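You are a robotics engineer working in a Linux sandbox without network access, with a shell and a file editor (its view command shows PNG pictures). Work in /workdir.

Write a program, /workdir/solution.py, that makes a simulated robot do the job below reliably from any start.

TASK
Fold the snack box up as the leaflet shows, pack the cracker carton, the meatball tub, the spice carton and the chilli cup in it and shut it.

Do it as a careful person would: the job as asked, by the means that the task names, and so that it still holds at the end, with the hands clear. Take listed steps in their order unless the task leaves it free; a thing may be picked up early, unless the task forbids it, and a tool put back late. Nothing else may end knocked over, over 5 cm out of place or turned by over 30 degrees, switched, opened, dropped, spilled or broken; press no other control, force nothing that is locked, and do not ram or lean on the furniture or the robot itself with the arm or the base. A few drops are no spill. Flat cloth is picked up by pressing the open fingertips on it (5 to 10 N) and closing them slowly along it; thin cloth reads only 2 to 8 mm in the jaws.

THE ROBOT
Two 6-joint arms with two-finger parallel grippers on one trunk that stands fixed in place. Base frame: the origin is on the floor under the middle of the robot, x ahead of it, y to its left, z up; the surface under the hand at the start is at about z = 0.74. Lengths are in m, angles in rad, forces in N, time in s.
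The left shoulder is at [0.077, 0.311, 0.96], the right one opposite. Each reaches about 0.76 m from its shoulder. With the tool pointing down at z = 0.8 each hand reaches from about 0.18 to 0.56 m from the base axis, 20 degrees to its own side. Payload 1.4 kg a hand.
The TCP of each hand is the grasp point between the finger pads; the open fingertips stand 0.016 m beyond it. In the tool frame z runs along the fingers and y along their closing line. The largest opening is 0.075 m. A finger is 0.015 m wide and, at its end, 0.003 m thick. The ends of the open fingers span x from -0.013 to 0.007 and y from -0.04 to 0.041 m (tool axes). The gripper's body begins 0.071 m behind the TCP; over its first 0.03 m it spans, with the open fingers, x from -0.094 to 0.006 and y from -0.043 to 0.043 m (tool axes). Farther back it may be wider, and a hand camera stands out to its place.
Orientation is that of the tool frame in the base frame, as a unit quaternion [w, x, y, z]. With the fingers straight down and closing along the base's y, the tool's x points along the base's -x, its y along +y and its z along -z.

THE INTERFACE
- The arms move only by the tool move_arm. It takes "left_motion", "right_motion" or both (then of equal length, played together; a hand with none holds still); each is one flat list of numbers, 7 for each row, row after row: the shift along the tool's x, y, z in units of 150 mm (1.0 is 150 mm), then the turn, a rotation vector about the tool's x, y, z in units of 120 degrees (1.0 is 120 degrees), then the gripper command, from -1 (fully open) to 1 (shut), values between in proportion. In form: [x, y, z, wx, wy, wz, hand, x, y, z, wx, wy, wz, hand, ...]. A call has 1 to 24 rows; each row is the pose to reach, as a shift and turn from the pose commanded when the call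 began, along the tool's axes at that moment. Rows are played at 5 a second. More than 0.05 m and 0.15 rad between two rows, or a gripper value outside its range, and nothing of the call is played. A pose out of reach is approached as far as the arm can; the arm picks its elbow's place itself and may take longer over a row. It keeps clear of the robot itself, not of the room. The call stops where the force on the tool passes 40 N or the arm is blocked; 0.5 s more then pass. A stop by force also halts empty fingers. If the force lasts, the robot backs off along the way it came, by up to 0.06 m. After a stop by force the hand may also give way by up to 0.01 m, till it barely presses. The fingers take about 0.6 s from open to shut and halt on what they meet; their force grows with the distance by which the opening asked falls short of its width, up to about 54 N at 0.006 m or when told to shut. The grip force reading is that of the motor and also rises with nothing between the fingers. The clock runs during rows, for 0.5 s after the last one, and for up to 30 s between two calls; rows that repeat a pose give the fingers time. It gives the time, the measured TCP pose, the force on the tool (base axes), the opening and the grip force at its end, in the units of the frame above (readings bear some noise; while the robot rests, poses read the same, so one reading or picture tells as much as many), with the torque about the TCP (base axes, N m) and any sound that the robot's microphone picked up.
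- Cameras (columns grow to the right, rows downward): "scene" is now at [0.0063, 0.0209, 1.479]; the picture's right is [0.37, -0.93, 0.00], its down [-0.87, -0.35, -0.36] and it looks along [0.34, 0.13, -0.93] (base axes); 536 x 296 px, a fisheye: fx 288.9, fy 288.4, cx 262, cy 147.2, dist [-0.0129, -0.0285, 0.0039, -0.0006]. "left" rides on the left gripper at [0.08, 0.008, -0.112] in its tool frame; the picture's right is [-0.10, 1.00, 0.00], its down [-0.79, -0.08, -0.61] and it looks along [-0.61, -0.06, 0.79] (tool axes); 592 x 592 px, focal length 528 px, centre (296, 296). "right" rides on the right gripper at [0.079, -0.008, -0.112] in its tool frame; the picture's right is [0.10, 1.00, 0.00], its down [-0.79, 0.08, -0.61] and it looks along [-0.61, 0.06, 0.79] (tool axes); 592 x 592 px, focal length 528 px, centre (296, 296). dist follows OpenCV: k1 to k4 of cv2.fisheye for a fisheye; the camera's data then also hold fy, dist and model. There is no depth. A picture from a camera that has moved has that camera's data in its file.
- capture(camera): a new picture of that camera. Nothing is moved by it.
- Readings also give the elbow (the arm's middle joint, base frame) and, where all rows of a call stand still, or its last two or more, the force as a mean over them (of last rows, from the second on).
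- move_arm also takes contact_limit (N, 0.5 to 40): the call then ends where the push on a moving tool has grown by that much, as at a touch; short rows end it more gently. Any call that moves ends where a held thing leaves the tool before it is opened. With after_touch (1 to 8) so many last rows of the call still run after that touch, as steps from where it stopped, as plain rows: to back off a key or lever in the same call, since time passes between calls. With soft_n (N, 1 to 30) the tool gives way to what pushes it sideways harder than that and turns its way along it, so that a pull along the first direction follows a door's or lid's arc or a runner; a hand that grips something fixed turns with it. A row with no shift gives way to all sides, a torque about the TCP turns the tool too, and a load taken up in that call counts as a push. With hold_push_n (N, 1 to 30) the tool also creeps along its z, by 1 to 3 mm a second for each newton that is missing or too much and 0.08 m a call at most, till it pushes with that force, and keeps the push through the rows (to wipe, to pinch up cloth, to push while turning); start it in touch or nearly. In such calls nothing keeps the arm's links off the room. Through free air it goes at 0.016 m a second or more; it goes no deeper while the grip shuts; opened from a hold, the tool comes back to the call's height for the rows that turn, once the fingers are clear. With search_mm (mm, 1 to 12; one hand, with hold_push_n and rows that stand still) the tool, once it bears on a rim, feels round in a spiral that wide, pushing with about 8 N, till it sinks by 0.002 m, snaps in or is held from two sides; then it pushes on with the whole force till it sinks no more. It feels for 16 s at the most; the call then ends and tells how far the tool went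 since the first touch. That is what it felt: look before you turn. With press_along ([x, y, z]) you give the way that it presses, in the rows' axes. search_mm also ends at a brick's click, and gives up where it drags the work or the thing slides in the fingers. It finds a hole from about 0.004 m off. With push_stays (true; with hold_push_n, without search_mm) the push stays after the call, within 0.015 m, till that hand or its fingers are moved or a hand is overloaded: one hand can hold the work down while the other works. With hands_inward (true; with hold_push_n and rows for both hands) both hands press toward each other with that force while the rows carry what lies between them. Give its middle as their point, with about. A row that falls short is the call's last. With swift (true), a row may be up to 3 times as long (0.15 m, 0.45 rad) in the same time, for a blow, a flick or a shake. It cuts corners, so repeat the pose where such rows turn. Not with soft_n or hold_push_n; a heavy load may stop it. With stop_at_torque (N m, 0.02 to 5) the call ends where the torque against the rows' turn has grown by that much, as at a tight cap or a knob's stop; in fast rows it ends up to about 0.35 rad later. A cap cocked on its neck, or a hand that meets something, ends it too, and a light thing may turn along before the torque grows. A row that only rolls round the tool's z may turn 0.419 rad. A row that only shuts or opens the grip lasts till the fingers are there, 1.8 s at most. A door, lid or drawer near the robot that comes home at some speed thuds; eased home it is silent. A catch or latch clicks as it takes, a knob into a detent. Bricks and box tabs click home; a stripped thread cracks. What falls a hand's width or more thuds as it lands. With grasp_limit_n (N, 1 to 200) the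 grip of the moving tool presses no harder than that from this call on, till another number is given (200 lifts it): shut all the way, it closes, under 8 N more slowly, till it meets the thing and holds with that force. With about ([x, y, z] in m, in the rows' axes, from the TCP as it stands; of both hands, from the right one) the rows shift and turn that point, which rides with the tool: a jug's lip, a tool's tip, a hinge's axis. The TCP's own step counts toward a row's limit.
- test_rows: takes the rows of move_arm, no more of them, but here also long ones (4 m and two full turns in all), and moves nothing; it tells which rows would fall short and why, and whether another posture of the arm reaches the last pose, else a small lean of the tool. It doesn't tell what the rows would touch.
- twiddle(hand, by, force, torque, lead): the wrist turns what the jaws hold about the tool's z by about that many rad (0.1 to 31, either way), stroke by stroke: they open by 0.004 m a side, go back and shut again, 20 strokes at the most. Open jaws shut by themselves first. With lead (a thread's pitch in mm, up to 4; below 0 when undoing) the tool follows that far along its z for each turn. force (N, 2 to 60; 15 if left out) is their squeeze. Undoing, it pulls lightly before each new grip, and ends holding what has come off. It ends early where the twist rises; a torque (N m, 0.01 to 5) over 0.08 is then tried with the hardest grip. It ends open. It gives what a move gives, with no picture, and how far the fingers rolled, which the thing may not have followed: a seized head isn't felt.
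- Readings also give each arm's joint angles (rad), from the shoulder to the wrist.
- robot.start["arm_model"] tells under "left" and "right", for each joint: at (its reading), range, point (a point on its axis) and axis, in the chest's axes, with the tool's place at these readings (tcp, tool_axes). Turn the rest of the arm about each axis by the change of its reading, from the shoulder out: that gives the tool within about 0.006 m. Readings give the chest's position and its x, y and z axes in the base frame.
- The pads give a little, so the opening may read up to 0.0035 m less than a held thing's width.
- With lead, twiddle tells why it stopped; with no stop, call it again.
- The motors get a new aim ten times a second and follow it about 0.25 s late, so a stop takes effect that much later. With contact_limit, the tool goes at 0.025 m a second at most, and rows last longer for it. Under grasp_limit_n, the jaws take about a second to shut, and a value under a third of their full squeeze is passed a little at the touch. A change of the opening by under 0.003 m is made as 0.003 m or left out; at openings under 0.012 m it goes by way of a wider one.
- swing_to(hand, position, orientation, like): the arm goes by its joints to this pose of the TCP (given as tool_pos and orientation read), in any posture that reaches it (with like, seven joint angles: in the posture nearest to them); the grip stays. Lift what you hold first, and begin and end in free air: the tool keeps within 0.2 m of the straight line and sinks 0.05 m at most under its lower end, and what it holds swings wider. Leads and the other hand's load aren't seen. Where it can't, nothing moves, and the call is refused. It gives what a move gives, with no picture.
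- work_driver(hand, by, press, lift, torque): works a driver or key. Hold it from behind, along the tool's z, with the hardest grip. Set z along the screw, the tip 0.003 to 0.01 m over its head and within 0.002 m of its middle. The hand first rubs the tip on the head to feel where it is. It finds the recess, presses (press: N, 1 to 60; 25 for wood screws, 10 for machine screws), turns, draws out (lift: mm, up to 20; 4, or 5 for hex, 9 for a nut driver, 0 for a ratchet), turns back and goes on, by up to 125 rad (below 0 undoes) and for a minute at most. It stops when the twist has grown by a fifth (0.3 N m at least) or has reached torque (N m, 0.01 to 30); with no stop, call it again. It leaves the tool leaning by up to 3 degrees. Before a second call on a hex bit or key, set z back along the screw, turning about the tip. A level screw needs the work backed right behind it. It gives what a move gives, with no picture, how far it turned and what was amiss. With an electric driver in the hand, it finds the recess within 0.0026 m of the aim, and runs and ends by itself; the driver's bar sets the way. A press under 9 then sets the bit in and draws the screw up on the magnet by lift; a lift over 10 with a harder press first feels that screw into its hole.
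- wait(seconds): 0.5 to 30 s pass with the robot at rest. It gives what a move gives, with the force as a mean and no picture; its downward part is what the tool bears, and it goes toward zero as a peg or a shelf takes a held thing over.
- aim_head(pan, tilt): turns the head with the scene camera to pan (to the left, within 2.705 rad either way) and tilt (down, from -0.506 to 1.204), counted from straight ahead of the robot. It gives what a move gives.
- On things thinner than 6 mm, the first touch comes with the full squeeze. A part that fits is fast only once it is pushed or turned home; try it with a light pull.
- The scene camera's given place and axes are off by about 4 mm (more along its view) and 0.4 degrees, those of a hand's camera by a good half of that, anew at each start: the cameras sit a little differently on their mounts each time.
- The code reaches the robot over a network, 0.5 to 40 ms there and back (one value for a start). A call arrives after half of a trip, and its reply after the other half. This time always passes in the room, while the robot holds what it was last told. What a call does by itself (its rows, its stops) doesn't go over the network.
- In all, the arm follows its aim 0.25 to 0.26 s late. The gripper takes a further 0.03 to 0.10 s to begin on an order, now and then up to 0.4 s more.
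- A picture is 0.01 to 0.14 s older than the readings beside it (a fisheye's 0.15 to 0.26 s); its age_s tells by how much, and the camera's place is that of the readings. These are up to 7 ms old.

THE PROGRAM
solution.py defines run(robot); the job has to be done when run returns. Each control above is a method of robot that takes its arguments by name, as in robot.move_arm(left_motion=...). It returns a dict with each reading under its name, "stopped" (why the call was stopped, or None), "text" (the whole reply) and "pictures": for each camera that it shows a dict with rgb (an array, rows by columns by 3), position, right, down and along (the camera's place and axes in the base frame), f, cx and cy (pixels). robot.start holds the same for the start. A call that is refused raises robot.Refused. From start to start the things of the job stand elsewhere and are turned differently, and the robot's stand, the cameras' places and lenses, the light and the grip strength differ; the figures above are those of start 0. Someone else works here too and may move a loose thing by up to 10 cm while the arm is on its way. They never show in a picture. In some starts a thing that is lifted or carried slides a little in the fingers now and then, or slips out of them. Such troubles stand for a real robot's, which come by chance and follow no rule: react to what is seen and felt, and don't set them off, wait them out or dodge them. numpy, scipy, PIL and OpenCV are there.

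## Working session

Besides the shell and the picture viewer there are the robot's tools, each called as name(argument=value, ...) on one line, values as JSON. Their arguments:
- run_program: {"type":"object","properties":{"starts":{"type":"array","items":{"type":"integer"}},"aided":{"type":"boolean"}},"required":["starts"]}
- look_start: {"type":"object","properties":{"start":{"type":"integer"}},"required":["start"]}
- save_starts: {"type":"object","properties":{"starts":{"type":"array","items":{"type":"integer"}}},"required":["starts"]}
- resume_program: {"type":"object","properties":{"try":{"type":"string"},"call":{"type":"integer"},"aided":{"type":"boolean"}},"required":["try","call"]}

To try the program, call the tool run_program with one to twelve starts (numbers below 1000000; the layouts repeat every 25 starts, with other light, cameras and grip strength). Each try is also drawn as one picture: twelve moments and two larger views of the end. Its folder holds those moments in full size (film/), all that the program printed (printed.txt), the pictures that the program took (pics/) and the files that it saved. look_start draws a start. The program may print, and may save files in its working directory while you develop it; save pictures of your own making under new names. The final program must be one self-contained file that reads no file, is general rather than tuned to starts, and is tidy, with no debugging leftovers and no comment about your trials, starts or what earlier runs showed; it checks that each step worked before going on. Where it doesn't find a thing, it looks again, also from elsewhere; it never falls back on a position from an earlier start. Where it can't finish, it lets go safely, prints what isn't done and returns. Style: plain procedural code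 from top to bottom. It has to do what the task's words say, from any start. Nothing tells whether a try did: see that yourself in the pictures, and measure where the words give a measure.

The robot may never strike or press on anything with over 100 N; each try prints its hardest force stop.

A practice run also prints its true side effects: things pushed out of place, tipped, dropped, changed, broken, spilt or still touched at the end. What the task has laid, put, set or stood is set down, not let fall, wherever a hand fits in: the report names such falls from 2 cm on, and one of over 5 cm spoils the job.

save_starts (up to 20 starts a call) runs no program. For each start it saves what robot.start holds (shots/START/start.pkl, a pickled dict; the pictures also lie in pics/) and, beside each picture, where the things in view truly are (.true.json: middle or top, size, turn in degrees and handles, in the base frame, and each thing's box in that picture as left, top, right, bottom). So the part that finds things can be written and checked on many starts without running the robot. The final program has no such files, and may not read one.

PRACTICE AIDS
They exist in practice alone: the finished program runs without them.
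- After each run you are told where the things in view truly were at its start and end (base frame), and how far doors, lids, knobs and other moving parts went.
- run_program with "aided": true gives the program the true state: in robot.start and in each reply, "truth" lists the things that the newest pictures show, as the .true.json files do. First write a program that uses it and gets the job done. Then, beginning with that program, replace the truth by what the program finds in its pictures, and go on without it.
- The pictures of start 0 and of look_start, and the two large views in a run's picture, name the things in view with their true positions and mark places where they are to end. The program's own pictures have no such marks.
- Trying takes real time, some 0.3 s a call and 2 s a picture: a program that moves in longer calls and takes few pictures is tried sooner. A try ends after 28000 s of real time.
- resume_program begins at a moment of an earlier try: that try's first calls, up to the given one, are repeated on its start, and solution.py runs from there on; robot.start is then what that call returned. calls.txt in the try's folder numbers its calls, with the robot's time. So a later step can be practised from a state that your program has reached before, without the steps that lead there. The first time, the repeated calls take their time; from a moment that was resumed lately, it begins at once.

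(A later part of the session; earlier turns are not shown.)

```bash
cd /workdir; ls runs/131_start67 runs/131_start67/pics | head -30; grep -v -E "^[0-9]+ [0-9.]+ s [a-z_]+$" runs/131_start67/calls.txt | head -40; cat runs/131_start67/printed.txt
```

```text
runs/131_start67:
calls.txt
film
film.png
pics
printed.txt
solution.py

runs/131_start67/pics:
000_left.json
000_left.png
000_right.json
000_right.png
000_scene.json
000_scene.png
007_scene.json
007_scene.png
008_scene.json
008_scene.png
011_left.json
011_left.png
013_left.json
013_left.png
017_left.json
017_left.png
021_left.json
021_left.png
024_left.json
024_left.png
026_left.json
Trying again: the right arm stopped: stopped in row 3 (right hand): the force on the tool passed its limit at 40 N (the readings are from after the stop); the commanded pose is now the measured one
Trying again: the left arm stopped: stopped in row 6 (left hand): the held thing left the tool; the commanded pose is now the measured one
The box is folded, packed and shut.
```

```bash
cd /workdir && wc -l src/*.py && cat src/a_arm.py
```

```text
   387 src/a_arm.py
   130 src/b_box.py
   111 src/c_route.py
   273 src/d_see.py
   232 src/e_look.py
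    72 src/f_survey.py
   196 src/g_hold.py
   255 src/h_fold.py
   403 src/i_pack.py
    93 src/j_shut.py
   193 src/k_job.py
  2345 total
"""Fold the snack box as its leaflet shows, pack the four goods in it and shut it.

Lengths are in mm, angles in degrees (joint angles in rad), forces in N.
The box frame has its origin under the middle of the box's base, y toward the front wall and z up.
"""
import re

import cv2
import numpy as np
from scipy.ndimage import binary_fill_holes
from scipy.spatial import KDTree
from scipy.spatial.transform import Rotation

HANDS = ("left", "right")
OTHER = {"left": "right", "right": "left"}

# All that is known so far, filled in as the job goes on:
#   robot, reply, clicks        the robot, its last readings and how many clicks it has heard
#   aim, sent, sense, lag       for each arm: where it is to be, its command, which way each joint last went and its drag
#   errors, mount, lens         for each camera: how far it and its arm are off, its seat on the hand and its lens
#   box, angles, seen           the box's place (x, y, yaw), its creases' angles and the edges that the head saw of it
#   edge, board, things, goods  the table's edge, the board's outline, points to keep clear of and the goods' places
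#   calibrated, looks, stage, seated, home   how far the work has got
S = {}


class Trouble(Exception):
    """A step that could not be done."""


# ------------------------------------------------------------------ frames

X, Y, Z = np.eye(3)


def vec(*values):
    return np.array(values, float)


def unit(v):
    return v / np.maximum(np.linalg.norm(v, axis=-1, keepdims=True), 1e-9)


def spin(rotvec):
    return cv2.Rodrigues(np.array(rotvec, float))[0]


def unspin(matrix):
    return Rotation.from_matrix(matrix).as_rotvec()


def rot(axis, degrees):
    return spin(np.radians(degrees) * np.asarray(axis, float))


def heading(degrees):
    return vec(np.cos(np.radians(degrees)), np.sin(np.radians(degrees)), 0)


def bearing(v):
    return np.degrees(np.arctan2(v[1], v[0]))


def wrap(degrees, period=360):
    return (degrees + period / 2) % period - period / 2


# ------------------------------------------------------------------ arm model

SIDE = {"left": 1, "right": -1}
JOINT_LOW = vec(-2.57, -1.52, 0.35, -1.52, 0.05, -2.04)
JOINT_HIGH = vec(3.0, 2.04, 3.04, 1.52, 3.09, 2.04)
JOINT_POINTS = vec([60, 0, -40.9], [80, 0, 0], [80, 0, 264], [325, 0, 324], [399, 0, 324], [434.4, 0, 324])
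LINK_MASS = vec(0, 1.47, 0.98, 0.47, 0.40, 0.6)
LINK_MIDDLE = vec([60, 0, 0], [80, 0, 130], [200, 0, 320], [380, 0, 375], [400, 0, 324], [480, 0, 315])
STIFFNESS = vec(80, 80, 80, 10, 10, 10)  # N m per rad
USUAL_LAG = np.radians([0.2, 0.65, 0.45, 0.45, 0.45, 0.4])  # by which friction holds a joint back
MOST_SHIFT = 84  # with its command much farther off than this, the arm counts as blocked
DOWN = np.diag([-1.0, 1, -1])
FINGER_END = 16  # beyond the TCP
OPEN = 75


def shoulder(hand):
    return vec(60, 300 * SIDE[hand], 960)


def links(hand, q):
    """Joint points, joint axes, link frames, TCP and tool axes at these joint angles."""
    s = SIDE[hand]
    turn, shift = np.eye(3), vec(0, 300 * s, 960)
    points, axes, frames = [], [], []
    for point, axis, angle in zip(JOINT_POINTS, (-s * Z, Y, Y, Y, s * Z, -s * X), q - vec(0, 0, 1, 0, 1, 0) * np.pi / 2):
        points.append(turn @ point + shift)
        axes.append(turn @ axis)
        turn = turn @ spin(axis * angle)
        shift = points[-1] - turn @ point
        frames.append((turn, shift))
    return np.array(points), np.array(axes), frames, turn @ vec(565.4, 0, 280) + shift, turn @ rot(Y, 90)


def joints_at(hand, tcp, axes):
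    """Joint angles for a tool pose; the elbow comes out straight where the pose is too far away."""
    s = SIDE[hand]
    wrist = tcp - axes @ vec(44, 0, 166.4) - shoulder(hand)
    yaw = np.arctan2(wrist[1], wrist[0])
    local = spin(-yaw * Z) @ axes
    sway = np.arcsin(np.clip(local[1, 2], -1, 1))
    pitch = (np.arctan2(-local[2, 2], local[0, 2]) + np.pi / 2) % (2 * np.pi) - np.pi / 2
    out, up = np.hypot(*wrist[:2]) - 20 - 74 * np.cos(pitch), wrist[2] + 74 * np.sin(pitch)
    far, upper, fore = np.hypot(out, up), 264, np.hypot(245, 60)
    elbow = np.pi - np.arccos(np.clip((upper**2 + fore**2 - far**2) / (2 * upper * fore), -1, 1)) + np.arctan2(60, 245)
    lift = np.arctan2(out, up) - np.arccos(np.clip((upper**2 + far**2 - fore**2) / (2 * upper * far), -1, 1))
    rest = (spin(pitch * Y) @ spin(sway * Z)).T @ local
    roll = np.arctan2(rest[2, 1], rest[1, 1])
    return vec(-s * yaw, lift, elbow, pitch - lift - elbow + np.pi / 2, np.pi / 2 + s * sway, -s * roll)


def weight_torques(hand, q):
    points, axes, frames, _, _ = links(hand, q)
    middles = np.array([turn @ middle + shift for (turn, shift), middle in zip(frames, LINK_MIDDLE)])
    return vec(*[axes[j] @ np.cross(LINK_MASS[j:] @ (middles[j:] - points[j]), -0.00981 * Z) for j in range(6)])


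def true_pose(hand, q, errors=None):
    """Where the tool truly is. errors: joint offsets, joint flex, the base's shift and turn."""
    e = S["errors"][hand] if errors is None else errors
    tcp, axes = links(hand, q + e[0:6] + e[6:12] * weight_torques(hand, q))[3:]
    tilt = spin(e[15:18])
    return shoulder(hand) + tilt @ (tcp - shoulder(hand)) + e[12:15], tilt @ axes


def true_joints(hand, tcp, axes):
    """The joint readings at which the tool truly has this pose."""
    e = S["errors"][hand]
    back = spin(-e[15:18])
    q = joints_at(hand, shoulder(hand) + back @ (tcp - e[12:15] - shoulder(hand)), back @ axes) - e[0:6]
    return q - e[6:12] * weight_torques(hand, q)


# ------------------------------------------------------------------ moving
#
# An aim tells where a fingertip is to be: the middle between the fingertips (finger 0), or the
# inner edge of the one on the tool's +y or -y side (finger 1 or -1), and with what force it pushes.
# The jaws are told to shut by squeeze beyond the width that they are expected to have.


def aim(tip, axes, width=0, finger=0, force=(0, 0, 0), squeeze=0):
    return {"tip": vec(*tip), "axes": axes, "width": width, "finger": finger, "force": vec(*force), "squeeze": squeeze}


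def tip_offset(width, finger):
    return vec(0, finger * width / 2, FINGER_END)


def tcp_of(goal):
    return goal["tip"] - goal["axes"] @ tip_offset(goal["width"], goal["finger"])


def joints_for(hand, goal):
    return true_joints(hand, tcp_of(goal), goal["axes"])


def spare(hand, goal):
    """How far (rad) the arm stays from its limits at this aim."""
    q = joints_for(hand, goal)
    return min((q - JOINT_LOW).min(), (JOINT_HIGH - q).min(), (q[2] - JOINT_LOW[2]) / 2)


def read_pose(hand):
    w, *xyz = S["reply"][hand + "_orientation"]
    return 1000 * vec(*S["reply"][hand + "_tool_pos"]), Rotation.from_quat([*xyz, w]).as_matrix()


def read_joints(hand):
    return joints_at(hand, *read_pose(hand))


def read_width(hand):
    return 1000 * S["reply"][hand + "_gripper_width"]


def read_tip(hand, finger=0):
    tcp, axes = true_pose(hand, read_joints(hand))
    return tcp + axes @ tip_offset(read_width(hand), finger)


def leverage(hand, q, width, finger):
    """Joint torques per newton at the fingertip."""
    points, axes, _, tcp, tool = links(hand, q)
    return np.cross(axes, tcp + tool @ tip_offset(width, finger) - points) / 1000


def read_push(hand, finger=0):
    """The force that the fingertip exerts, from how far the soft joints trail their command."""
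    q, trust = read_joints(hand), vec(1, 0.7, 1, 8, 8, 8)
    torques = STIFFNESS * (joints_at(hand, *S["sent"][hand]) - S["sense"][hand] * S["lag"][hand] - q)
    return np.linalg.lstsq(leverage(hand, q, read_width(hand), finger) * trust[:, None], torques * trust, rcond=None)[0]


def call(name, **arguments):
    """Use one of the robot's controls and keep its readings."""
    try:
        reply = getattr(S["robot"], name)(**arguments)
    except S["robot"].Refused as refusal:
        raise Trouble(name + " was refused: " + str(refusal)) from refusal
    if "left_tool_pos" in reply:
        S["reply"] = reply
        S["clicks"] += "".join(re.findall(r"heard:.*", reply["text"])).count("click")
    return reply


def adopt(hand, width):
    """Make the pose at which the arm stands its command."""
    S["sent"][hand], S["sense"][hand] = read_pose(hand), np.zeros(6)
    tcp, axes = true_pose(hand, read_joints(hand))
    S["aim"][hand] = aim(tcp + FINGER_END * axes[:, 2], axes, width)
    try:
        call("swing_to", hand=hand, position=S["reply"][hand + "_tool_pos"], orientation=S["reply"][hand + "_orientation"])
    except Trouble:
        pass


def steps(start, goals, step, turn):
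    """The aims from start through the goals, at most step and turn apart."""
    way = []
    for goal in goals:
        first = tcp_of(start) + start["axes"] @ tip_offset(start["width"], goal["finger"])
        about = unspin(start["axes"].T @ goal["axes"])
        far = max(np.linalg.norm(goal["tip"] - first), np.linalg.norm(tcp_of(goal) - tcp_of(start)))
        pushed = np.linalg.norm(goal["force"] - start["force"])
        count = int(np.ceil(max(far / step, np.degrees(np.linalg.norm(about)) / turn, pushed / 5, 0.01) - 1e-3))
        for t in np.arange(1, count + 1) / count:
            way.append(aim(first + t * (goal["tip"] - first), start["axes"] @ spin(t * about),
                           start["width"] + t * (goal["width"] - start["width"]), goal["finger"],
                           start["force"] + t * (goal["force"] - start["force"]), goal["squeeze"]))
        start = goal
    return way


def nearest_joints(hand, goal):
    """Joint angles for an aim; where the wrist is at its end, the fingertip keeps its place and the tool its lean less."""
    q = joints_for(hand, goal)
    while ((q < JOINT_LOW) | (q > JOINT_HIGH))[3:].any():
        q[3:] += np.clip(np.clip(q, JOINT_LOW + 1e-3, JOINT_HIGH - 1e-3) - q, -0.03, 0.03)[3:]
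        tcp, axes = true_pose(hand, q)
        miss = goal["tip"] - tcp - axes @ tip_offset(goal["width"], goal["finger"])
        q[:3] += np.linalg.lstsq(1000 * leverage(hand, q, goal["width"], goal["finger"])[:3].T, miss, rcond=0.1)[0]
    return q


def commands(hand, way):
    """Tool poses to command along the way, led on by what friction and the wanted force take from the joints."""
    poses, before = [], read_joints(hand)
    most = MOST_SHIFT - np.clip(np.linalg.norm(true_pose(hand, before)[0] - tcp_of(S["aim"][hand])) - 5, 0, 30)
    for goal in way:
        q = nearest_joints(hand, goal)
        S["sense"][hand] = np.clip(S["sense"][hand] + (q - before) / vec(1, 1, 1, 2, 2, 2) / 0.0006, -1, 1)
        load = leverage(hand, q, goal["width"], goal["finger"]) @ goal["force"] / STIFFNESS
        load /= max(1, np.linalg.norm(links(hand, q + load)[3] - links(hand, q)[3]) / most)
        while abs(load).max() > 0.005 and trunk_room(hand, q + load, goal["width"]) < 12:
            load *= 0.9
        poses.append(links(hand, np.clip(q + S["sense"][hand] * S["lag"][hand] + load, JOINT_LOW, JOINT_HIGH))[3:])
        before = q
    return poses


def play(ways, persist=3, **options):
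    """Take one or both hands along ways of equal length; up to persist times they go on after a slip in the jaws."""
    poses = {hand: [S["sent"][hand]] + commands(hand, way) for hand, way in ways.items()}
    rows, places = [], []
    for i in range(len(next(iter(ways.values())))):
        legs = {hand: (p[i + 1][0] - p[i][0], unspin(p[i][1].T @ p[i + 1][1])) for hand, p in poses.items()}
        count = 1 + int(max(max(np.linalg.norm(shift) / 48, np.linalg.norm(about) / 0.145) for shift, about in legs.values()))
        for t in np.arange(1, count + 1) / count:
            places.append(i)
            rows.append({hand: (poses[hand][i][0] + t * shift, poses[hand][i][1] @ spin(t * about), ways[hand][i])
                         for hand, (shift, about) in legs.items()})
    for first in range(0, len(rows), 24):
        motions = {hand + "_motion": [] for hand in ways}
        for row in rows[first:first + 24]:
            for hand, (tcp, axes, goal) in row.items():
                origin, frame = S["sent"][hand]
                grip = np.clip(1 - 2 * (goal["width"] - goal["squeeze"]) / OPEN, -1, 1)
                shift, turn = (tcp - origin) @ frame / 150, np.degrees(unspin(frame.T @ axes)) / 120
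                motions[hand + "_motion"] += vec(*shift, *turn, grip).tolist()
        reply = call("move_arm", **motions, **options)
        stopped = reply["stopped"] or ("out of reach" if "out of reach" in reply["text"] else None)
        if stopped:
            where = re.search(r"stopped in row (\d+)", reply["text"])
            last = first + (int(where[1]) if where else len(rows[first:first + 24])) - 1
            recover({hand: goal for hand, (_, _, goal) in rows[min(last, len(rows) - 1)].items()})
            if persist and "left the tool" in reply["text"]:
                return play({hand: way[places[min(last, len(rows) - 1)]:] for hand, way in ways.items()}, persist - 1, **options)
            raise Trouble("the " + " or ".join(ways) + " arm stopped: " + stopped)
        for hand, (tcp, axes, goal) in row.items():
            S["sent"][hand], S["aim"][hand] = (tcp, axes), goal


def recover(reached):
    """A stop takes the load off both hands; the one that had no part in it bears on again."""
    bearing_on = {hand: [goal] for hand, goal in S["aim"].items() if hand not in reached and goal["force"].any()}
    for hand in HANDS:
        goal = reached.get(hand, S["aim"][hand])
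        adopt(hand, goal["width"] - goal["squeeze"])
    if bearing_on:
        play(bearing_on)


def move(hand, goals, step=25, turn=5.5, rest=0, **options):
    way = steps(S["aim"][hand], goals, step, turn)
    play({hand: way + way[-1:] * rest}, **options)


def set_jaws(hand, width):
    move(hand, [dict(S["aim"][hand], width=width, squeeze=0)], rest=2)


def backed(goal, by, **changes):
    """The aim drawn back along the fingers."""
    return dict(goal, tip=goal["tip"] - by * goal["axes"][:, 2], **changes)


def across(v, goal):
    """What is left of v beside the direction in which the aim pushes."""
    return v - unit(goal["force"]) * (v @ unit(goal["force"]))


def work(ways, firm=6, close=2):
    """Take the soft arms along their ways against what they meet, step by step.

    Each hand pushes as its aim says and, across that, with up to firm more to keep to its way.
    """
    for left in range(len(next(iter(ways.values()))), 0, -1):
        goals = {hand: way[-left] for hand, way in ways.items()}
        for _ in range(4):
            extra = {hand: across(read_push(hand, goal["finger"]), goal) for hand, goal in goals.items()}
            play({hand: [dict(goal, force=goal["force"] + unit(extra[hand]) * min(firm, np.linalg.norm(extra[hand])))]
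                  for hand, goal in goals.items()})
            miss = max(np.linalg.norm(across(read_tip(hand, goal["finger"]) - goal["tip"], goal)) for hand, goal in goals.items())
            if miss < (close if left == 1 else 6):
                break
        S["aim"].update(goals)
        if miss > 14:
            raise Trouble("something is in the " + " or ".join(ways) + " hand's way")


def braced(hand, way):
    """Ways for both hands; the other one stays where it holds the box and takes up half of this one's level push."""
    holding = S["aim"][OTHER[hand]]
    own = holding.get("own force", holding["force"])
    return {hand: way, OTHER[hand]: [{**holding, "own force": own, "force": own - goal["force"] * [0.5, 0.5, 0]} for goal in way]}


def shove(hand, goals, most, close=4):
    """Push along each aim's force, harder and harder till the fingertip gets there."""
    need = np.linalg.norm(goals[0]["force"])
    for goal in goals:
        along = unit(goal["force"])
        for _ in range(4):
            play(braced(hand, [dict(goal, force=need * along)]))
            miss = (goal["tip"] - read_tip(hand, goal["finger"])) @ along
            need = np.clip(need + 0.2 * miss, 0.01, most)
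            if miss < close:
                break
        if miss > 14:
            raise Trouble("what the " + hand + " hand pushes does not give way")


def lean(toward, by, roll=0):
    """Tool axes with the gripper's body leant toward a bearing; at roll 0 the +y finger is on that side."""
    return rot(Z, toward) @ rot(Y, by) @ rot(Z, roll - 90) @ DOWN


def begin(robot):
    """Note how the cameras sit on the hands and take the arms over as they stand."""
    S.update(robot=robot, reply=robot.start, clicks=0, sent={}, aim={}, mount={}, lens={}, things={}, goods={})
    S.update(calibrated=False, looks=0, stage=None, seated=False, home=False)
    S["errors"] = {"left": USUAL_ERRORS.copy(), "right": USUAL_ERRORS.copy(), "scene": np.zeros(24)}
    for hand in HANDS:
        (place, axes), (tcp, tool) = picture_pose(robot.start["pictures"][hand]), read_pose(hand)
        S["mount"][hand] = (place - tcp) @ tool, tool.T @ axes
        S["lens"][hand] = {key: robot.start["pictures"][hand][key] for key in ("f", "cx", "cy")}
    S["lag"] = {hand: USUAL_LAG.copy() for hand in HANDS}
    S["sense"] = {hand: np.zeros(6) for hand in HANDS}
    for hand in HANDS:
        adopt(hand, OPEN)
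```

```bash
cd /workdir && for s in 63 64 65 66 67 68 69 70 71 72 73 74; do echo == $s $(grep swing_to runs/131_start$s/calls.txt | awk '{print $1"@"$2}' | tr '\n' ' '); done; cat src/h_fold.py src/k_job.py
```

```text
== 63 1@0.8 2@1.5
== 64 1@0.8 2@1.5
== 65 1@0.8 2@1.5
== 66 1@0.8 2@1.5
== 67 1@0.8 2@1.5 50@117.1 51@117.9 415@854.5 416@855.3 840@1820.9 841@1821.7
== 68 1@0.8 2@1.5
== 69 1@0.8 2@1.5 189@411.3 190@412.0
== 70 1@0.8 2@1.5
== 71 1@0.7 2@1.5
== 72 1@0.7 2@1.4
== 73 1@0.8 2@1.5
== 74 1@0.7 2@1.5


# ------------------------------------------------------------------ folding


def lift_side(end):
    """Catch the back ear between the fingertips and tip it up; its side comes along."""
    ear = ENDS[end], 1
    inner = catch_ear(ear, hold_front)
    for tilt, down in ((12, 8), (25, 2), (40, 2), (48, 2)):
        move("right", [hooked(ear, inner + tilt / 12 * Z, tilt, 43, INNER, down, 43)], turn=4)
    inner, up = to_box(read_tip("right", -ENDS[end])), -lean(0, -ENDS[end] * 48)[:, 2]
    move("right", [hooked(ear, inner + Z, 48, 43, INNER, 0, 43)], rest=1)
    move("right", [hooked(ear, inner + out * up + rise * Z, tilt, width, INNER)
                   for out, rise, tilt, width in ((2, 0, 48, 48), (10, 0, 45, 50), (20, 8, 36, 50), (20, 45, 10, 50))], step=10)
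    S["angles"][end + " side"] = 20
    let_go("left")


def raise_side(end):
    """Sweep the lifted side up by its edge, turn it far inward in the jaws and press its crease."""
    s, name, y = ENDS[end], end + " side", -40
    now, aslant = S["angles"][name], 82
    deep = min(19, 49 * np.sin(np.radians(now)) - 2)

    def behind_edge(angle, width, push=0.0, under=None):
        axes = lean(0, s * np.interp(angle, (35, 66), (under or scooping, 90 - aslant)))
        tip = on_panel(name, (s * 140.4, y, 0), {name: angle}) + deep * axes[:, 2]
        return at(tip, axes, width, s, push * vec(-s, 0, 0.15), 5 * (width == 2))

    def on_face(angle, tool, width=2, push=(0, 0)):
        tip = on_panel(name, (s * (140.4 - deep), y, 0), {name: angle})
        return at(tip, lean(0, s * (90 - tool)), width, s, push[0] * rot(Y, s * push[1]) @ -Z, 5 * (width == 2))

    scooping = max((26, 20, 14, 8), key=lambda under: ease("right", moved(behind_edge(now, 45, under=under), 9 * s * X)))
    arrive("right", moved(behind_edge(now, 45), (9 * s, 0, 55)))
    hold_front()
    move("right", [moved(behind_edge(now, 45), (9 * s, 0, 12))], grasp_limit_n=50)
    move("right", [moved(behind_edge(now, 45), 8 * s * X), behind_edge(now, 45, 1.5)], step=4)
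    sweep = [behind_edge(*values) for values in np.linspace((now, 45, 2.2), (max(now, 66), 22, 3), 12)]
    closing = [behind_edge(aslant, width, 2.5) for width in (15, 8, 2, 2, 2, 2, 2)]
    play(braced("right", sweep + closing))
    if not 0.8 < read_width("right") < 4:
        raise Trouble("the jaws did not catch the " + name)
    move("right", [on_face(angle, angle, push=(2, 0)) for angle in np.linspace(aslant, 130, 7)])
    pressing = steps(S["aim"]["right"], [on_face(130, 130, 2, (7, 30)), on_face(132, 132, 27, (10, 30)),
                                         on_face(135, 105, 30, (11, 27)), on_face(140, 80, 30, (14, 20)),
                                         on_face(152, 76, 30, (22, 15))], 10, 5.5)
    play(braced("right", pressing + pressing[-1:] * 3))
    play(braced("right", steps(pressing[-1], [on_face(135, 80, 30, (5, 25)), on_face(115, 85, 30), on_face(85, 90, 35)], 8, 5.5)))
    S["angles"][name] = 85
    move("right", [moved(S["aim"]["right"], 40 * Z)])
    let_go("left")


def crease(grip, peak, hold, giving=None):
    """Pinch a panel, turn it about its crease up to the peak and ease it back; other panels give by so many degrees."""
    name, now, rest = grip[0], dict(S["angles"]), 0.55 * peak - 3

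    def turned(angle, width=2):
        share = np.clip((angle - 60) / (peak - 60), 0, 1)
        return pinching(grip, {name: angle, **{other: now[other] + share * by for other, by in (giving or {}).items()}}, width)

    take(grip, 40, opening=35, hold=hold)
    move("right", [turned(angle) for angle in np.r_[np.linspace(now[name], peak, 16), np.linspace(peak, rest, 8)]], turn=8)
    S["angles"][name] = rest
    move("right", [turned(rest, 25)], rest=1)
    move("right", [backed(turned(rest, 25), 40)], step=20)
    let_go("left")


def flatten(name, spot, along, slant, flip, away, hold):
    """Set the jaws across the V of a panel and its parent and shut them, so that the crease keeps a right angle.

    spot lies on the crease; the fingers point along it, slanted toward the V's opening, and come from the direction away.
    """
    parent, hinge, out, outline = PANELS[name]
    out, length, now = vec(*out, 0), max((vec(*outline) - hinge) @ out), S["angles"][name]
    turn, shift = panel_frames(S["angles"])[parent]

    def astride(angle, extra=0, force=0, back=0):
        gape = np.radians(180 - angle)
        low, high = -31 * out, (length if length < 45 else 31) * (Z * np.sin(gape) - out * np.cos(gape))
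        split = max(np.arctan2((high - low) @ out, (high - low) @ Z), gape / 4)
        closing, opening = out * np.sin(split) + Z * np.cos(split), Z * np.sin(split) - out * np.cos(split)
        deep = max(low @ opening, high @ opening) + 5
        first, last = -deep * np.tan(split) - 1.2, min(length, deep / np.cos(gape - split)) * np.sin(gape - split) + 1.2
        tip = vec(*spot, CARD / 2) + (deep - 6) * opening + (first + last) / 2 * closing + back * away
        axes = facing(along * np.cos(np.radians(slant)) + opening * np.sin(np.radians(slant)), flip * np.cross(along, opening))
        return at(turn @ tip + shift, turn @ axes, min(OPEN, last - first + extra), 0, -force * turn @ out)

    arrive("right", astride(now, 20, back=55))
    hold()
    move("right", [astride(now, 12)], step=15, grasp_limit_n=45)
    if np.linalg.norm(read_tip("right") - astride(now)["tip"]) > 13:
        raise Trouble("the jaws do not get across the " + name)
    shutting = [astride(angle, force=1.8) for angle in np.arange(now, 174, 6)]
    play({"right": shutting + [dict(astride(174, force=1), squeeze=8)] * 3})
    play({"right": [astride(angle) for angle in (160, 145, 130, 115, 100)] + [astride(88, 15)] * 2})
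    S["angles"][name] = 92
    move("right", [astride(88, 15, back=55)])
    let_go("left")


def turn_front_ear(end):
    s, side = ENDS[end], end + " side"
    spot = (-70 * s, 170, 2)
    press("left", spot, reaching(spot, 112, 34, -90) if s > 0 else reaching(spot, 90, 34), 12)
    crease((end + " front ear", (s * 122, 123), 90 + 90 * s, -1), 152, None, {side: max(0, 88 - S["angles"][side])})


def raise_front_wall():
    """The right hand tips the box, the left fingers slip under the inner wall's edge and push the front wall up."""
    grip = side_grip("far", -50, -22)
    take(grip, 40)
    held, pivot, tipping = S["aim"]["right"], from_box([0, -324, 0]), rot(rot(Z, S["box"][2]) @ X, 5)
    move("right", [dict(held, tip=pivot + tipping @ (held["tip"] - pivot) + 6 * Z, axes=tipping @ held["axes"])], step=10)
    set_jaws("left", 0)
    swing("left", at((0, 212, 60), tilted(-30, 42)))
    move("left", [at((0, 205, 20), tilted(-30, 42))], step=10)
    move("left", [at((0, 166, 12), tilted(-30, 42))], step=5)
    for goal in steps(S["aim"]["right"], [held], 8, 5):
        move("right", [goal])
        if read_push("right")[2] < -3.5 or read_width("right") < 1:
            raise Trouble("the box has slipped in the jaws")
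    move("right", [pinching(grip, {"far side": 84}, force=-14 * Z)], step=10)

    def on_arc(angle, radius, by, inward):
        out, up = rot(X, angle) @ Y, rot(X, angle) @ Z
        return at(BASE_Y * Y + radius * out, tilted(-30, by), force=2 * up - inward * out)

    arc = ((8, 88, 42, 0.8), (26, 84, 42, 0.8), (47, 78, 40, 0.6), (65, 75, 36, 0.3), (80, 74, 33, 0), (98, 75, 30, 0))
    play(braced("left", steps(S["aim"]["left"], [on_arc(*values) for values in arc], 7, 5.5)))
    shove("left", [on_arc(*arc[-1])], 4)
    move("left", [dict(on_arc(angle, 75, by, 0), force=0 * Z) for angle, by in ((80, 33), (60, 42), (45, 42))], step=10)
    move("left", [at((0, 175, 65), tilted(-30, 42))])
    S["angles"].update({"front wall": 48, **curled(15)})
    let_go("right")


def roll_front_wall():
    """Stand the front wall up and roll the inner wall down into the box; rocking it lets the ears slide in behind it."""
    grip, now = side_grip("far", -50, -22), S["angles"]

    def rolling(wall, curl, off=0):
        slope = wall + curl
        folds = {"front wall": wall, "wall top": min(90, 0.85 * curl), "inner wall": curl - min(90, 0.85 * curl)}
        tip, inside = (on_panel("inner wall", (0, 174, z - off), folds) for z in (-1, 0))
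        by, width, force = (np.interp(slope, (60, 105, 118, 135, 150, 165, 180, 195), values) for values in (
            (42, 28, 28, 22, 16, 10, 5, 0), (0, 0, 5, 25, 45, 55, 55, 50), (1, 2, 3, 3, 5, 5, 6, 4)))
        return at(tip, tilted(-30, by), width, -1, (off == 0) * force * (inside - tip))

    wall, curl = now["front wall"], min(105, now["wall top"] + now["inner wall"])
    take(grip, 40)
    move("right", [pinching(grip, {"far side": 84}, force=-14 * Z)], step=10)
    arrive("left", rolling(wall, curl, 40))
    move("left", [rolling(wall, curl, 5)], step=10)
    shove("left", [rolling(angle, curl) for angle in np.linspace(wall, 90, 6)], 5)
    move("right", [pinching(grip, {"far side": 89}, force=-16 * Z)], step=10)
    for angle in np.linspace(curl, 88, 6)[1:]:
        shove("left", [rolling(90, angle)], 9)
    for angle, force in ((80, 1.5), (92, 3), (100, 4)) * (4 if curl < 40 else 7):
        play(braced("left", [dict(rolling(90, angle), force=force * unit(rolling(90, angle)["force"]))] * 2))
    shove("left", [rolling(90, 105)], 9)
    S["angles"].update(ROLLED)
    for z, width, force in ((36, 44, 5), (28, 39, 4), (18, 35, 4), (7, 31, 1)):
        shove("left", [at((0, 83 - width, z), tilted(-30, 0), width, -1, -force * Z)], 12, close=3)
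    seat_tabs()


def reseat_tabs():
    take(side_grip("far", -50, -22), 40)
    move("right", [dict(S["aim"]["right"], force=-16 * Z)])
    arrive("left", at((0, 78, 80), tilted(-30, 0), 30))
    move("left", [at((0, 78, 8), tilted(-30, 0), 30)], step=15)
    seat_tabs()


def seat_tabs():
    """Shut the jaws on the rolled wall, draw its inner half down and press on its top till both tabs click into their slots."""
    axes, heard = tilted(-30, 0), S["clicks"]
    for _ in range(4):
        if read_width("left") > 11:
            move("left", [at((0, 82, 7), axes, 9, 1, -Z, 9)], rest=5, grasp_limit_n=50)
    if read_width("left") > 11:
        raise Trouble("the inner wall does not lie against the front wall")
    for width, squeeze in ((9, 9), (13, 0), (17, 0)):
        play(braced("left", [at((0, 73, 10), axes, width, -1, (0, 5, -5), squeeze)] * 2))
    play(braced("left", steps(S["aim"]["left"], [at((0, 66, 10), axes, 24, -1)], 3, 5)))
    move("left", [at((0, 78, 75), axes, 24)])
    set_jaws("left", 0)
    goal = at((0, 75, 53), tilted(-20, 10))
    move("left", [moved(goal, 15 * Z)])
    for force in (8, 14, 22):
        if force == 8 or S["clicks"] < heard + 2:
            move("left", [goal, dict(goal, force=-force * Z)][force > 8:], step=5, rest=2)
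    S["seated"] = S["clicks"] >= heard + 2
    let_go("left")
    let_go("right")


def turn_back_ear(end):
    s = ENDS[end]
    crease((end + " back ear", (s * 122, -121), 90 + 90 * s, 1), 150, hold_wall_top)


def flatten_back_ear(end):
    s = ENDS[end]
    flatten(end + " back ear", (s * 120.5, -EAR_Y), -s * X, 0, s, vec(s, -0.27, -0.35), hold_wall_top)


def raise_back_wall():
    """Pitch the box up about its back crease; the table holds the back wall down."""
    take(side_grip("far", -45, 37, 27), 55, room=60, opening=25)
    held, pivot, axis = S["aim"]["right"], from_box([0, -BASE_Y, 1]), rot(Z, S["box"][2]) @ X

    def pitched(angle, down):
        turn = rot(axis, angle)
        return dict(held, tip=pivot + turn @ (held["tip"] - pivot), axes=turn @ held["axes"], force=-down * Z)

    move("right", [pitched(angle, min(5, angle / 12)) for angle in np.r_[6:91:6, 83:54:-7]])
    move("right", [pitched(angle, 0) for angle in np.linspace(50, 0, 8)])
    S["angles"].update({"back wall": 27, "lid": 4})
    let_go("right")


def raise_lid():
    """Pinch the flap, stand the lid upright and push down along it, which creases it at the back wall."""
    grip, wall, lid = ("flap", (0, -308), 34, 1), S["angles"]["back wall"], S["angles"]["lid"]

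    def standing(wall_angle, slope, force=(0, 0, 0), width=2):
        return pinching(grip, {"back wall": wall_angle, "lid": slope - wall_angle}, width, force)

    take(grip, 40, room=55, opening=50, hold=hold_wall_top)
    move("right", [standing(*angles) for angles in np.linspace((wall, wall + lid), (50, 90), 9)[1:]])
    move("right", [standing(angle, slope, -down * Z) for angle, slope, down in (
        (30, 90, 1), (15, 90, 3), (5, 90, 4), (5, 102, 4), (5, 90, 3), (15, 90, 1), (40, 90, 0), (27, 80, 0))])
    S["angles"].update({"back wall": 23, "lid": 43})
    move("right", [standing(27, 80, width=30)], rest=1)
    move("right", [backed(standing(27, 80, width=30), 45)], step=20)
    let_go("left")


def turn_wing(end):
    s = ENDS[end]
    crease((end + " wing", (s * 116, -248), 90 if s > 0 else 62, 1), 112, hold_wall)


def flatten_wing(end):
    s = ENDS[end]
    flatten(end + " wing", (s * WING_X, -240), Y, 25 * (s < 0), s, unit(s * X - Z), hold_wall)


def turn_flap():
    crease(("flap", (0, -308), 54, 1), 118, hold_under_lid, {"lid": -10, "back wall": -13})


# ------------------------------------------------------------------ the job

# For each stage of the work: between which places (x, y, yaw) the box is to stand, and how far it then reaches toward the board.
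STATIONS = {"near side": ((385, -255, -5), (410, -215, 5), 225), "far side": ((360, -255, -5), (400, -215, 5), 225),
            "roll": ((355, -215, -5), (390, -185, 5), 118), "back": ((355, -235, -5), (390, -195, 5), 105),
            "far wing": ((363, -215, -23), (387, -185, -13), 105), "near wing": ((413, -205, -8), (437, -175, 2), 105),
            "packing": ((360, -175, -3), (385, -145, 10), 97), "shutting": ((345, -205, -8), (415, -130, 14), 85)}


def station(stage):
    """The limits of the box's place at a stage of the work: in the hands' reach, on the table, clear of board and leaflet."""
    low, high = np.array(STATIONS[stage][:2], float)
    high[1] = min(high[1], S["board"][:, 1].min() - STATIONS[stage][2])
    low[1] = min(low[1], high[1] - 25)
    if stage == "near side":
        low[0] = max(low[0], S["edge"] + 162)
        high[0] = low[0] + 28
    high[0] = np.clip(S["things"]["leaflet"][:, 0].min() - 160, low[0] + 16, high[0])
    return low, high


def free_hands():
    """Let go with both hands, last with the one that holds the box down."""
    for hand in sorted(HANDS, key=lambda hand: -S["aim"][hand]["force"][2]):
        try:
            let_go(hand)
        except Trouble as trouble:
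            print("While letting go:", trouble)


def attempt(panels, step, *arguments):
    """Do a step that moves the box or these panels, free the hands if it goes wrong, and see what came of it."""
    before = dict(S["angles"])
    try:
        step(*arguments)
    except Trouble as trouble:
        print("Trying again:", trouble)
        free_hands()
    look([name for name in CREASES if name in panels or abs(S["angles"][name] - before[name]) > 10], before)


def bring_to(stage):
    """Move the box till it stands where this stage wants it; each try allows for what the last one missed."""
    low, high = station(stage)
    target = middle = (low + high) / 2
    for tries in range(7):
        leeway = max(4 * (stage == S["stage"]), tries) * vec(3, 3, 1)
        if (S["box"] > low - leeway).all() and (S["box"] < high + leeway).all():
            S["stage"] = stage
            return
        attempt([], shift_box, target)
        miss = target - S["box"]
        target = middle + 0.7 * miss * (abs(miss) < (25, 25, 8)).all()
    raise Trouble("the box could not be moved to where it can be worked on")


def fold(panel, least, stage, step, *arguments):
    """Repeat a step till the panel stands at the least angle."""
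    for _ in range(4):
        if S["angles"][panel] < least:
            if stage:
                bring_to(stage)
            attempt([panel], step, *arguments)
    if S["angles"][panel] < least:
        raise Trouble("the " + panel + " does not stay folded")


def learn_hands(count):
    """Calibrate both hands on the flat blank, and once more if the blank was moved meanwhile."""
    for _ in range(4):
        find_box([S["angles"]])
        was, errors = S["box"], {camera: known.copy() for camera, known in S["errors"].items()}
        try:
            for hand in HANDS:
                calibrate(hand, count)
                park()
            find_box([S["angles"]])
            if (abs(S["box"] - was) < (2.5, 2.5, 1)).all():
                S["calibrated"] = True
                return
        except Trouble as trouble:
            print("Trying again:", trouble)
        S["errors"] = errors
    raise Trouble("the hands' cameras could not be calibrated")


def get_ready():
    survey()
    learn_hands(6)
    bring_to("near side")
    learn_hands(11)


def fold_wings(least):
    for end in ENDS:
        fold(end + " wing", 42, end + " wing", turn_wing, end)
        fold(end + " wing", least, end + " wing", flatten_wing, end)


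def fold_sides(slack=0):
    for end in ("near", "far"):
        fold(end + " side", 13, end + " side", lift_side, end)
        fold(end + " side", 70 - slack, end + " side", raise_side, end)
    for end in ENDS:
        fold(end + " front ear", 68 - slack, "far side", turn_front_ear, end)


def fold_up():
    """The leaflet's steps, in its order, up to the open box."""
    fold_sides()
    for _ in range(8):
        if not is_rolled():
            fold_sides(15)
        if S["angles"]["front wall"] < 30:
            bring_to("far side")
            attempt(["front wall"], raise_front_wall)
        elif not (is_rolled() and S["seated"]):
            bring_to("roll")
            attempt(ROLLED, reseat_tabs if is_rolled() else roll_front_wall)
    if not is_rolled():
        raise Trouble("the front wall does not stay rolled")
    S["angles"].update({end + panel: 90 for end in ENDS for panel in (" side", " front ear")})
    for end in ENDS:
        fold(end + " back ear", 60, "back", turn_back_ear, end)
        fold(end + " back ear", 84, "back", flatten_back_ear, end)
    fold("back wall", 15, "back", raise_back_wall)
    fold("lid", 28, "back", raise_lid)
    fold_wings(87)
    fold("flap", 45, "near wing", turn_flap)


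def pack(name):
    """Bring a good into the box, unless it is seen there already; one that may have fallen in is set down anew."""
    troubled = False
    for tries in range(9):
        try:
            if troubled or not locate(name):
                if not seek(name):
                    break
                if not locate(name):
                    continue
            if is_packed(name) and (tries > 4 or not troubled):
                return
            if tries < 8:
                transfer(name)
            troubled = False
        except Trouble as trouble:
            print("Trying again:", trouble)
            troubled = True
            free_hands()
            look()
            bring_to("packing")
    raise Trouble("the " + name + " is not seen in the box")


def pack_goods():
    """Pack the goods one by one, then see that they all still stand as they should."""
    bring_to("packing")
    find_goods()
    for name in [*GOODS, *GOODS]:
        pack(name)
    park()


def shut_box():
    """Shut the lid and see that it is down and stays so."""
    for _ in range(5):
        if S["angles"]["back wall"] < 65:
            fold_wings(84)
            bring_to("shutting")
        fold("flap", 40, None, turn_flap)
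        S["home"] = False
        attempt(SHUT, press_lid if is_shut() else shut_lid)
        if S["home"] and is_shut() and lid_covers_goods():
            return
    raise Trouble("the lid does not stay shut")


def run(robot):
    """Do the job stage by stage; where that can't be done, let go and tell what is left."""
    to_do = {"finding the box": get_ready, "folding it up": fold_up, "packing the goods": pack_goods, "shutting it": shut_box}
    try:
        begin(robot)
        for stage in list(to_do):
            to_do[stage]()
            del to_do[stage]
        print("The box is folded, packed and shut.")
        park()
    except Exception as trouble:
        free_hands()
        print("Stopped because", trouble, "- not done:", ", ".join(to_do) or "parking the arms")
```

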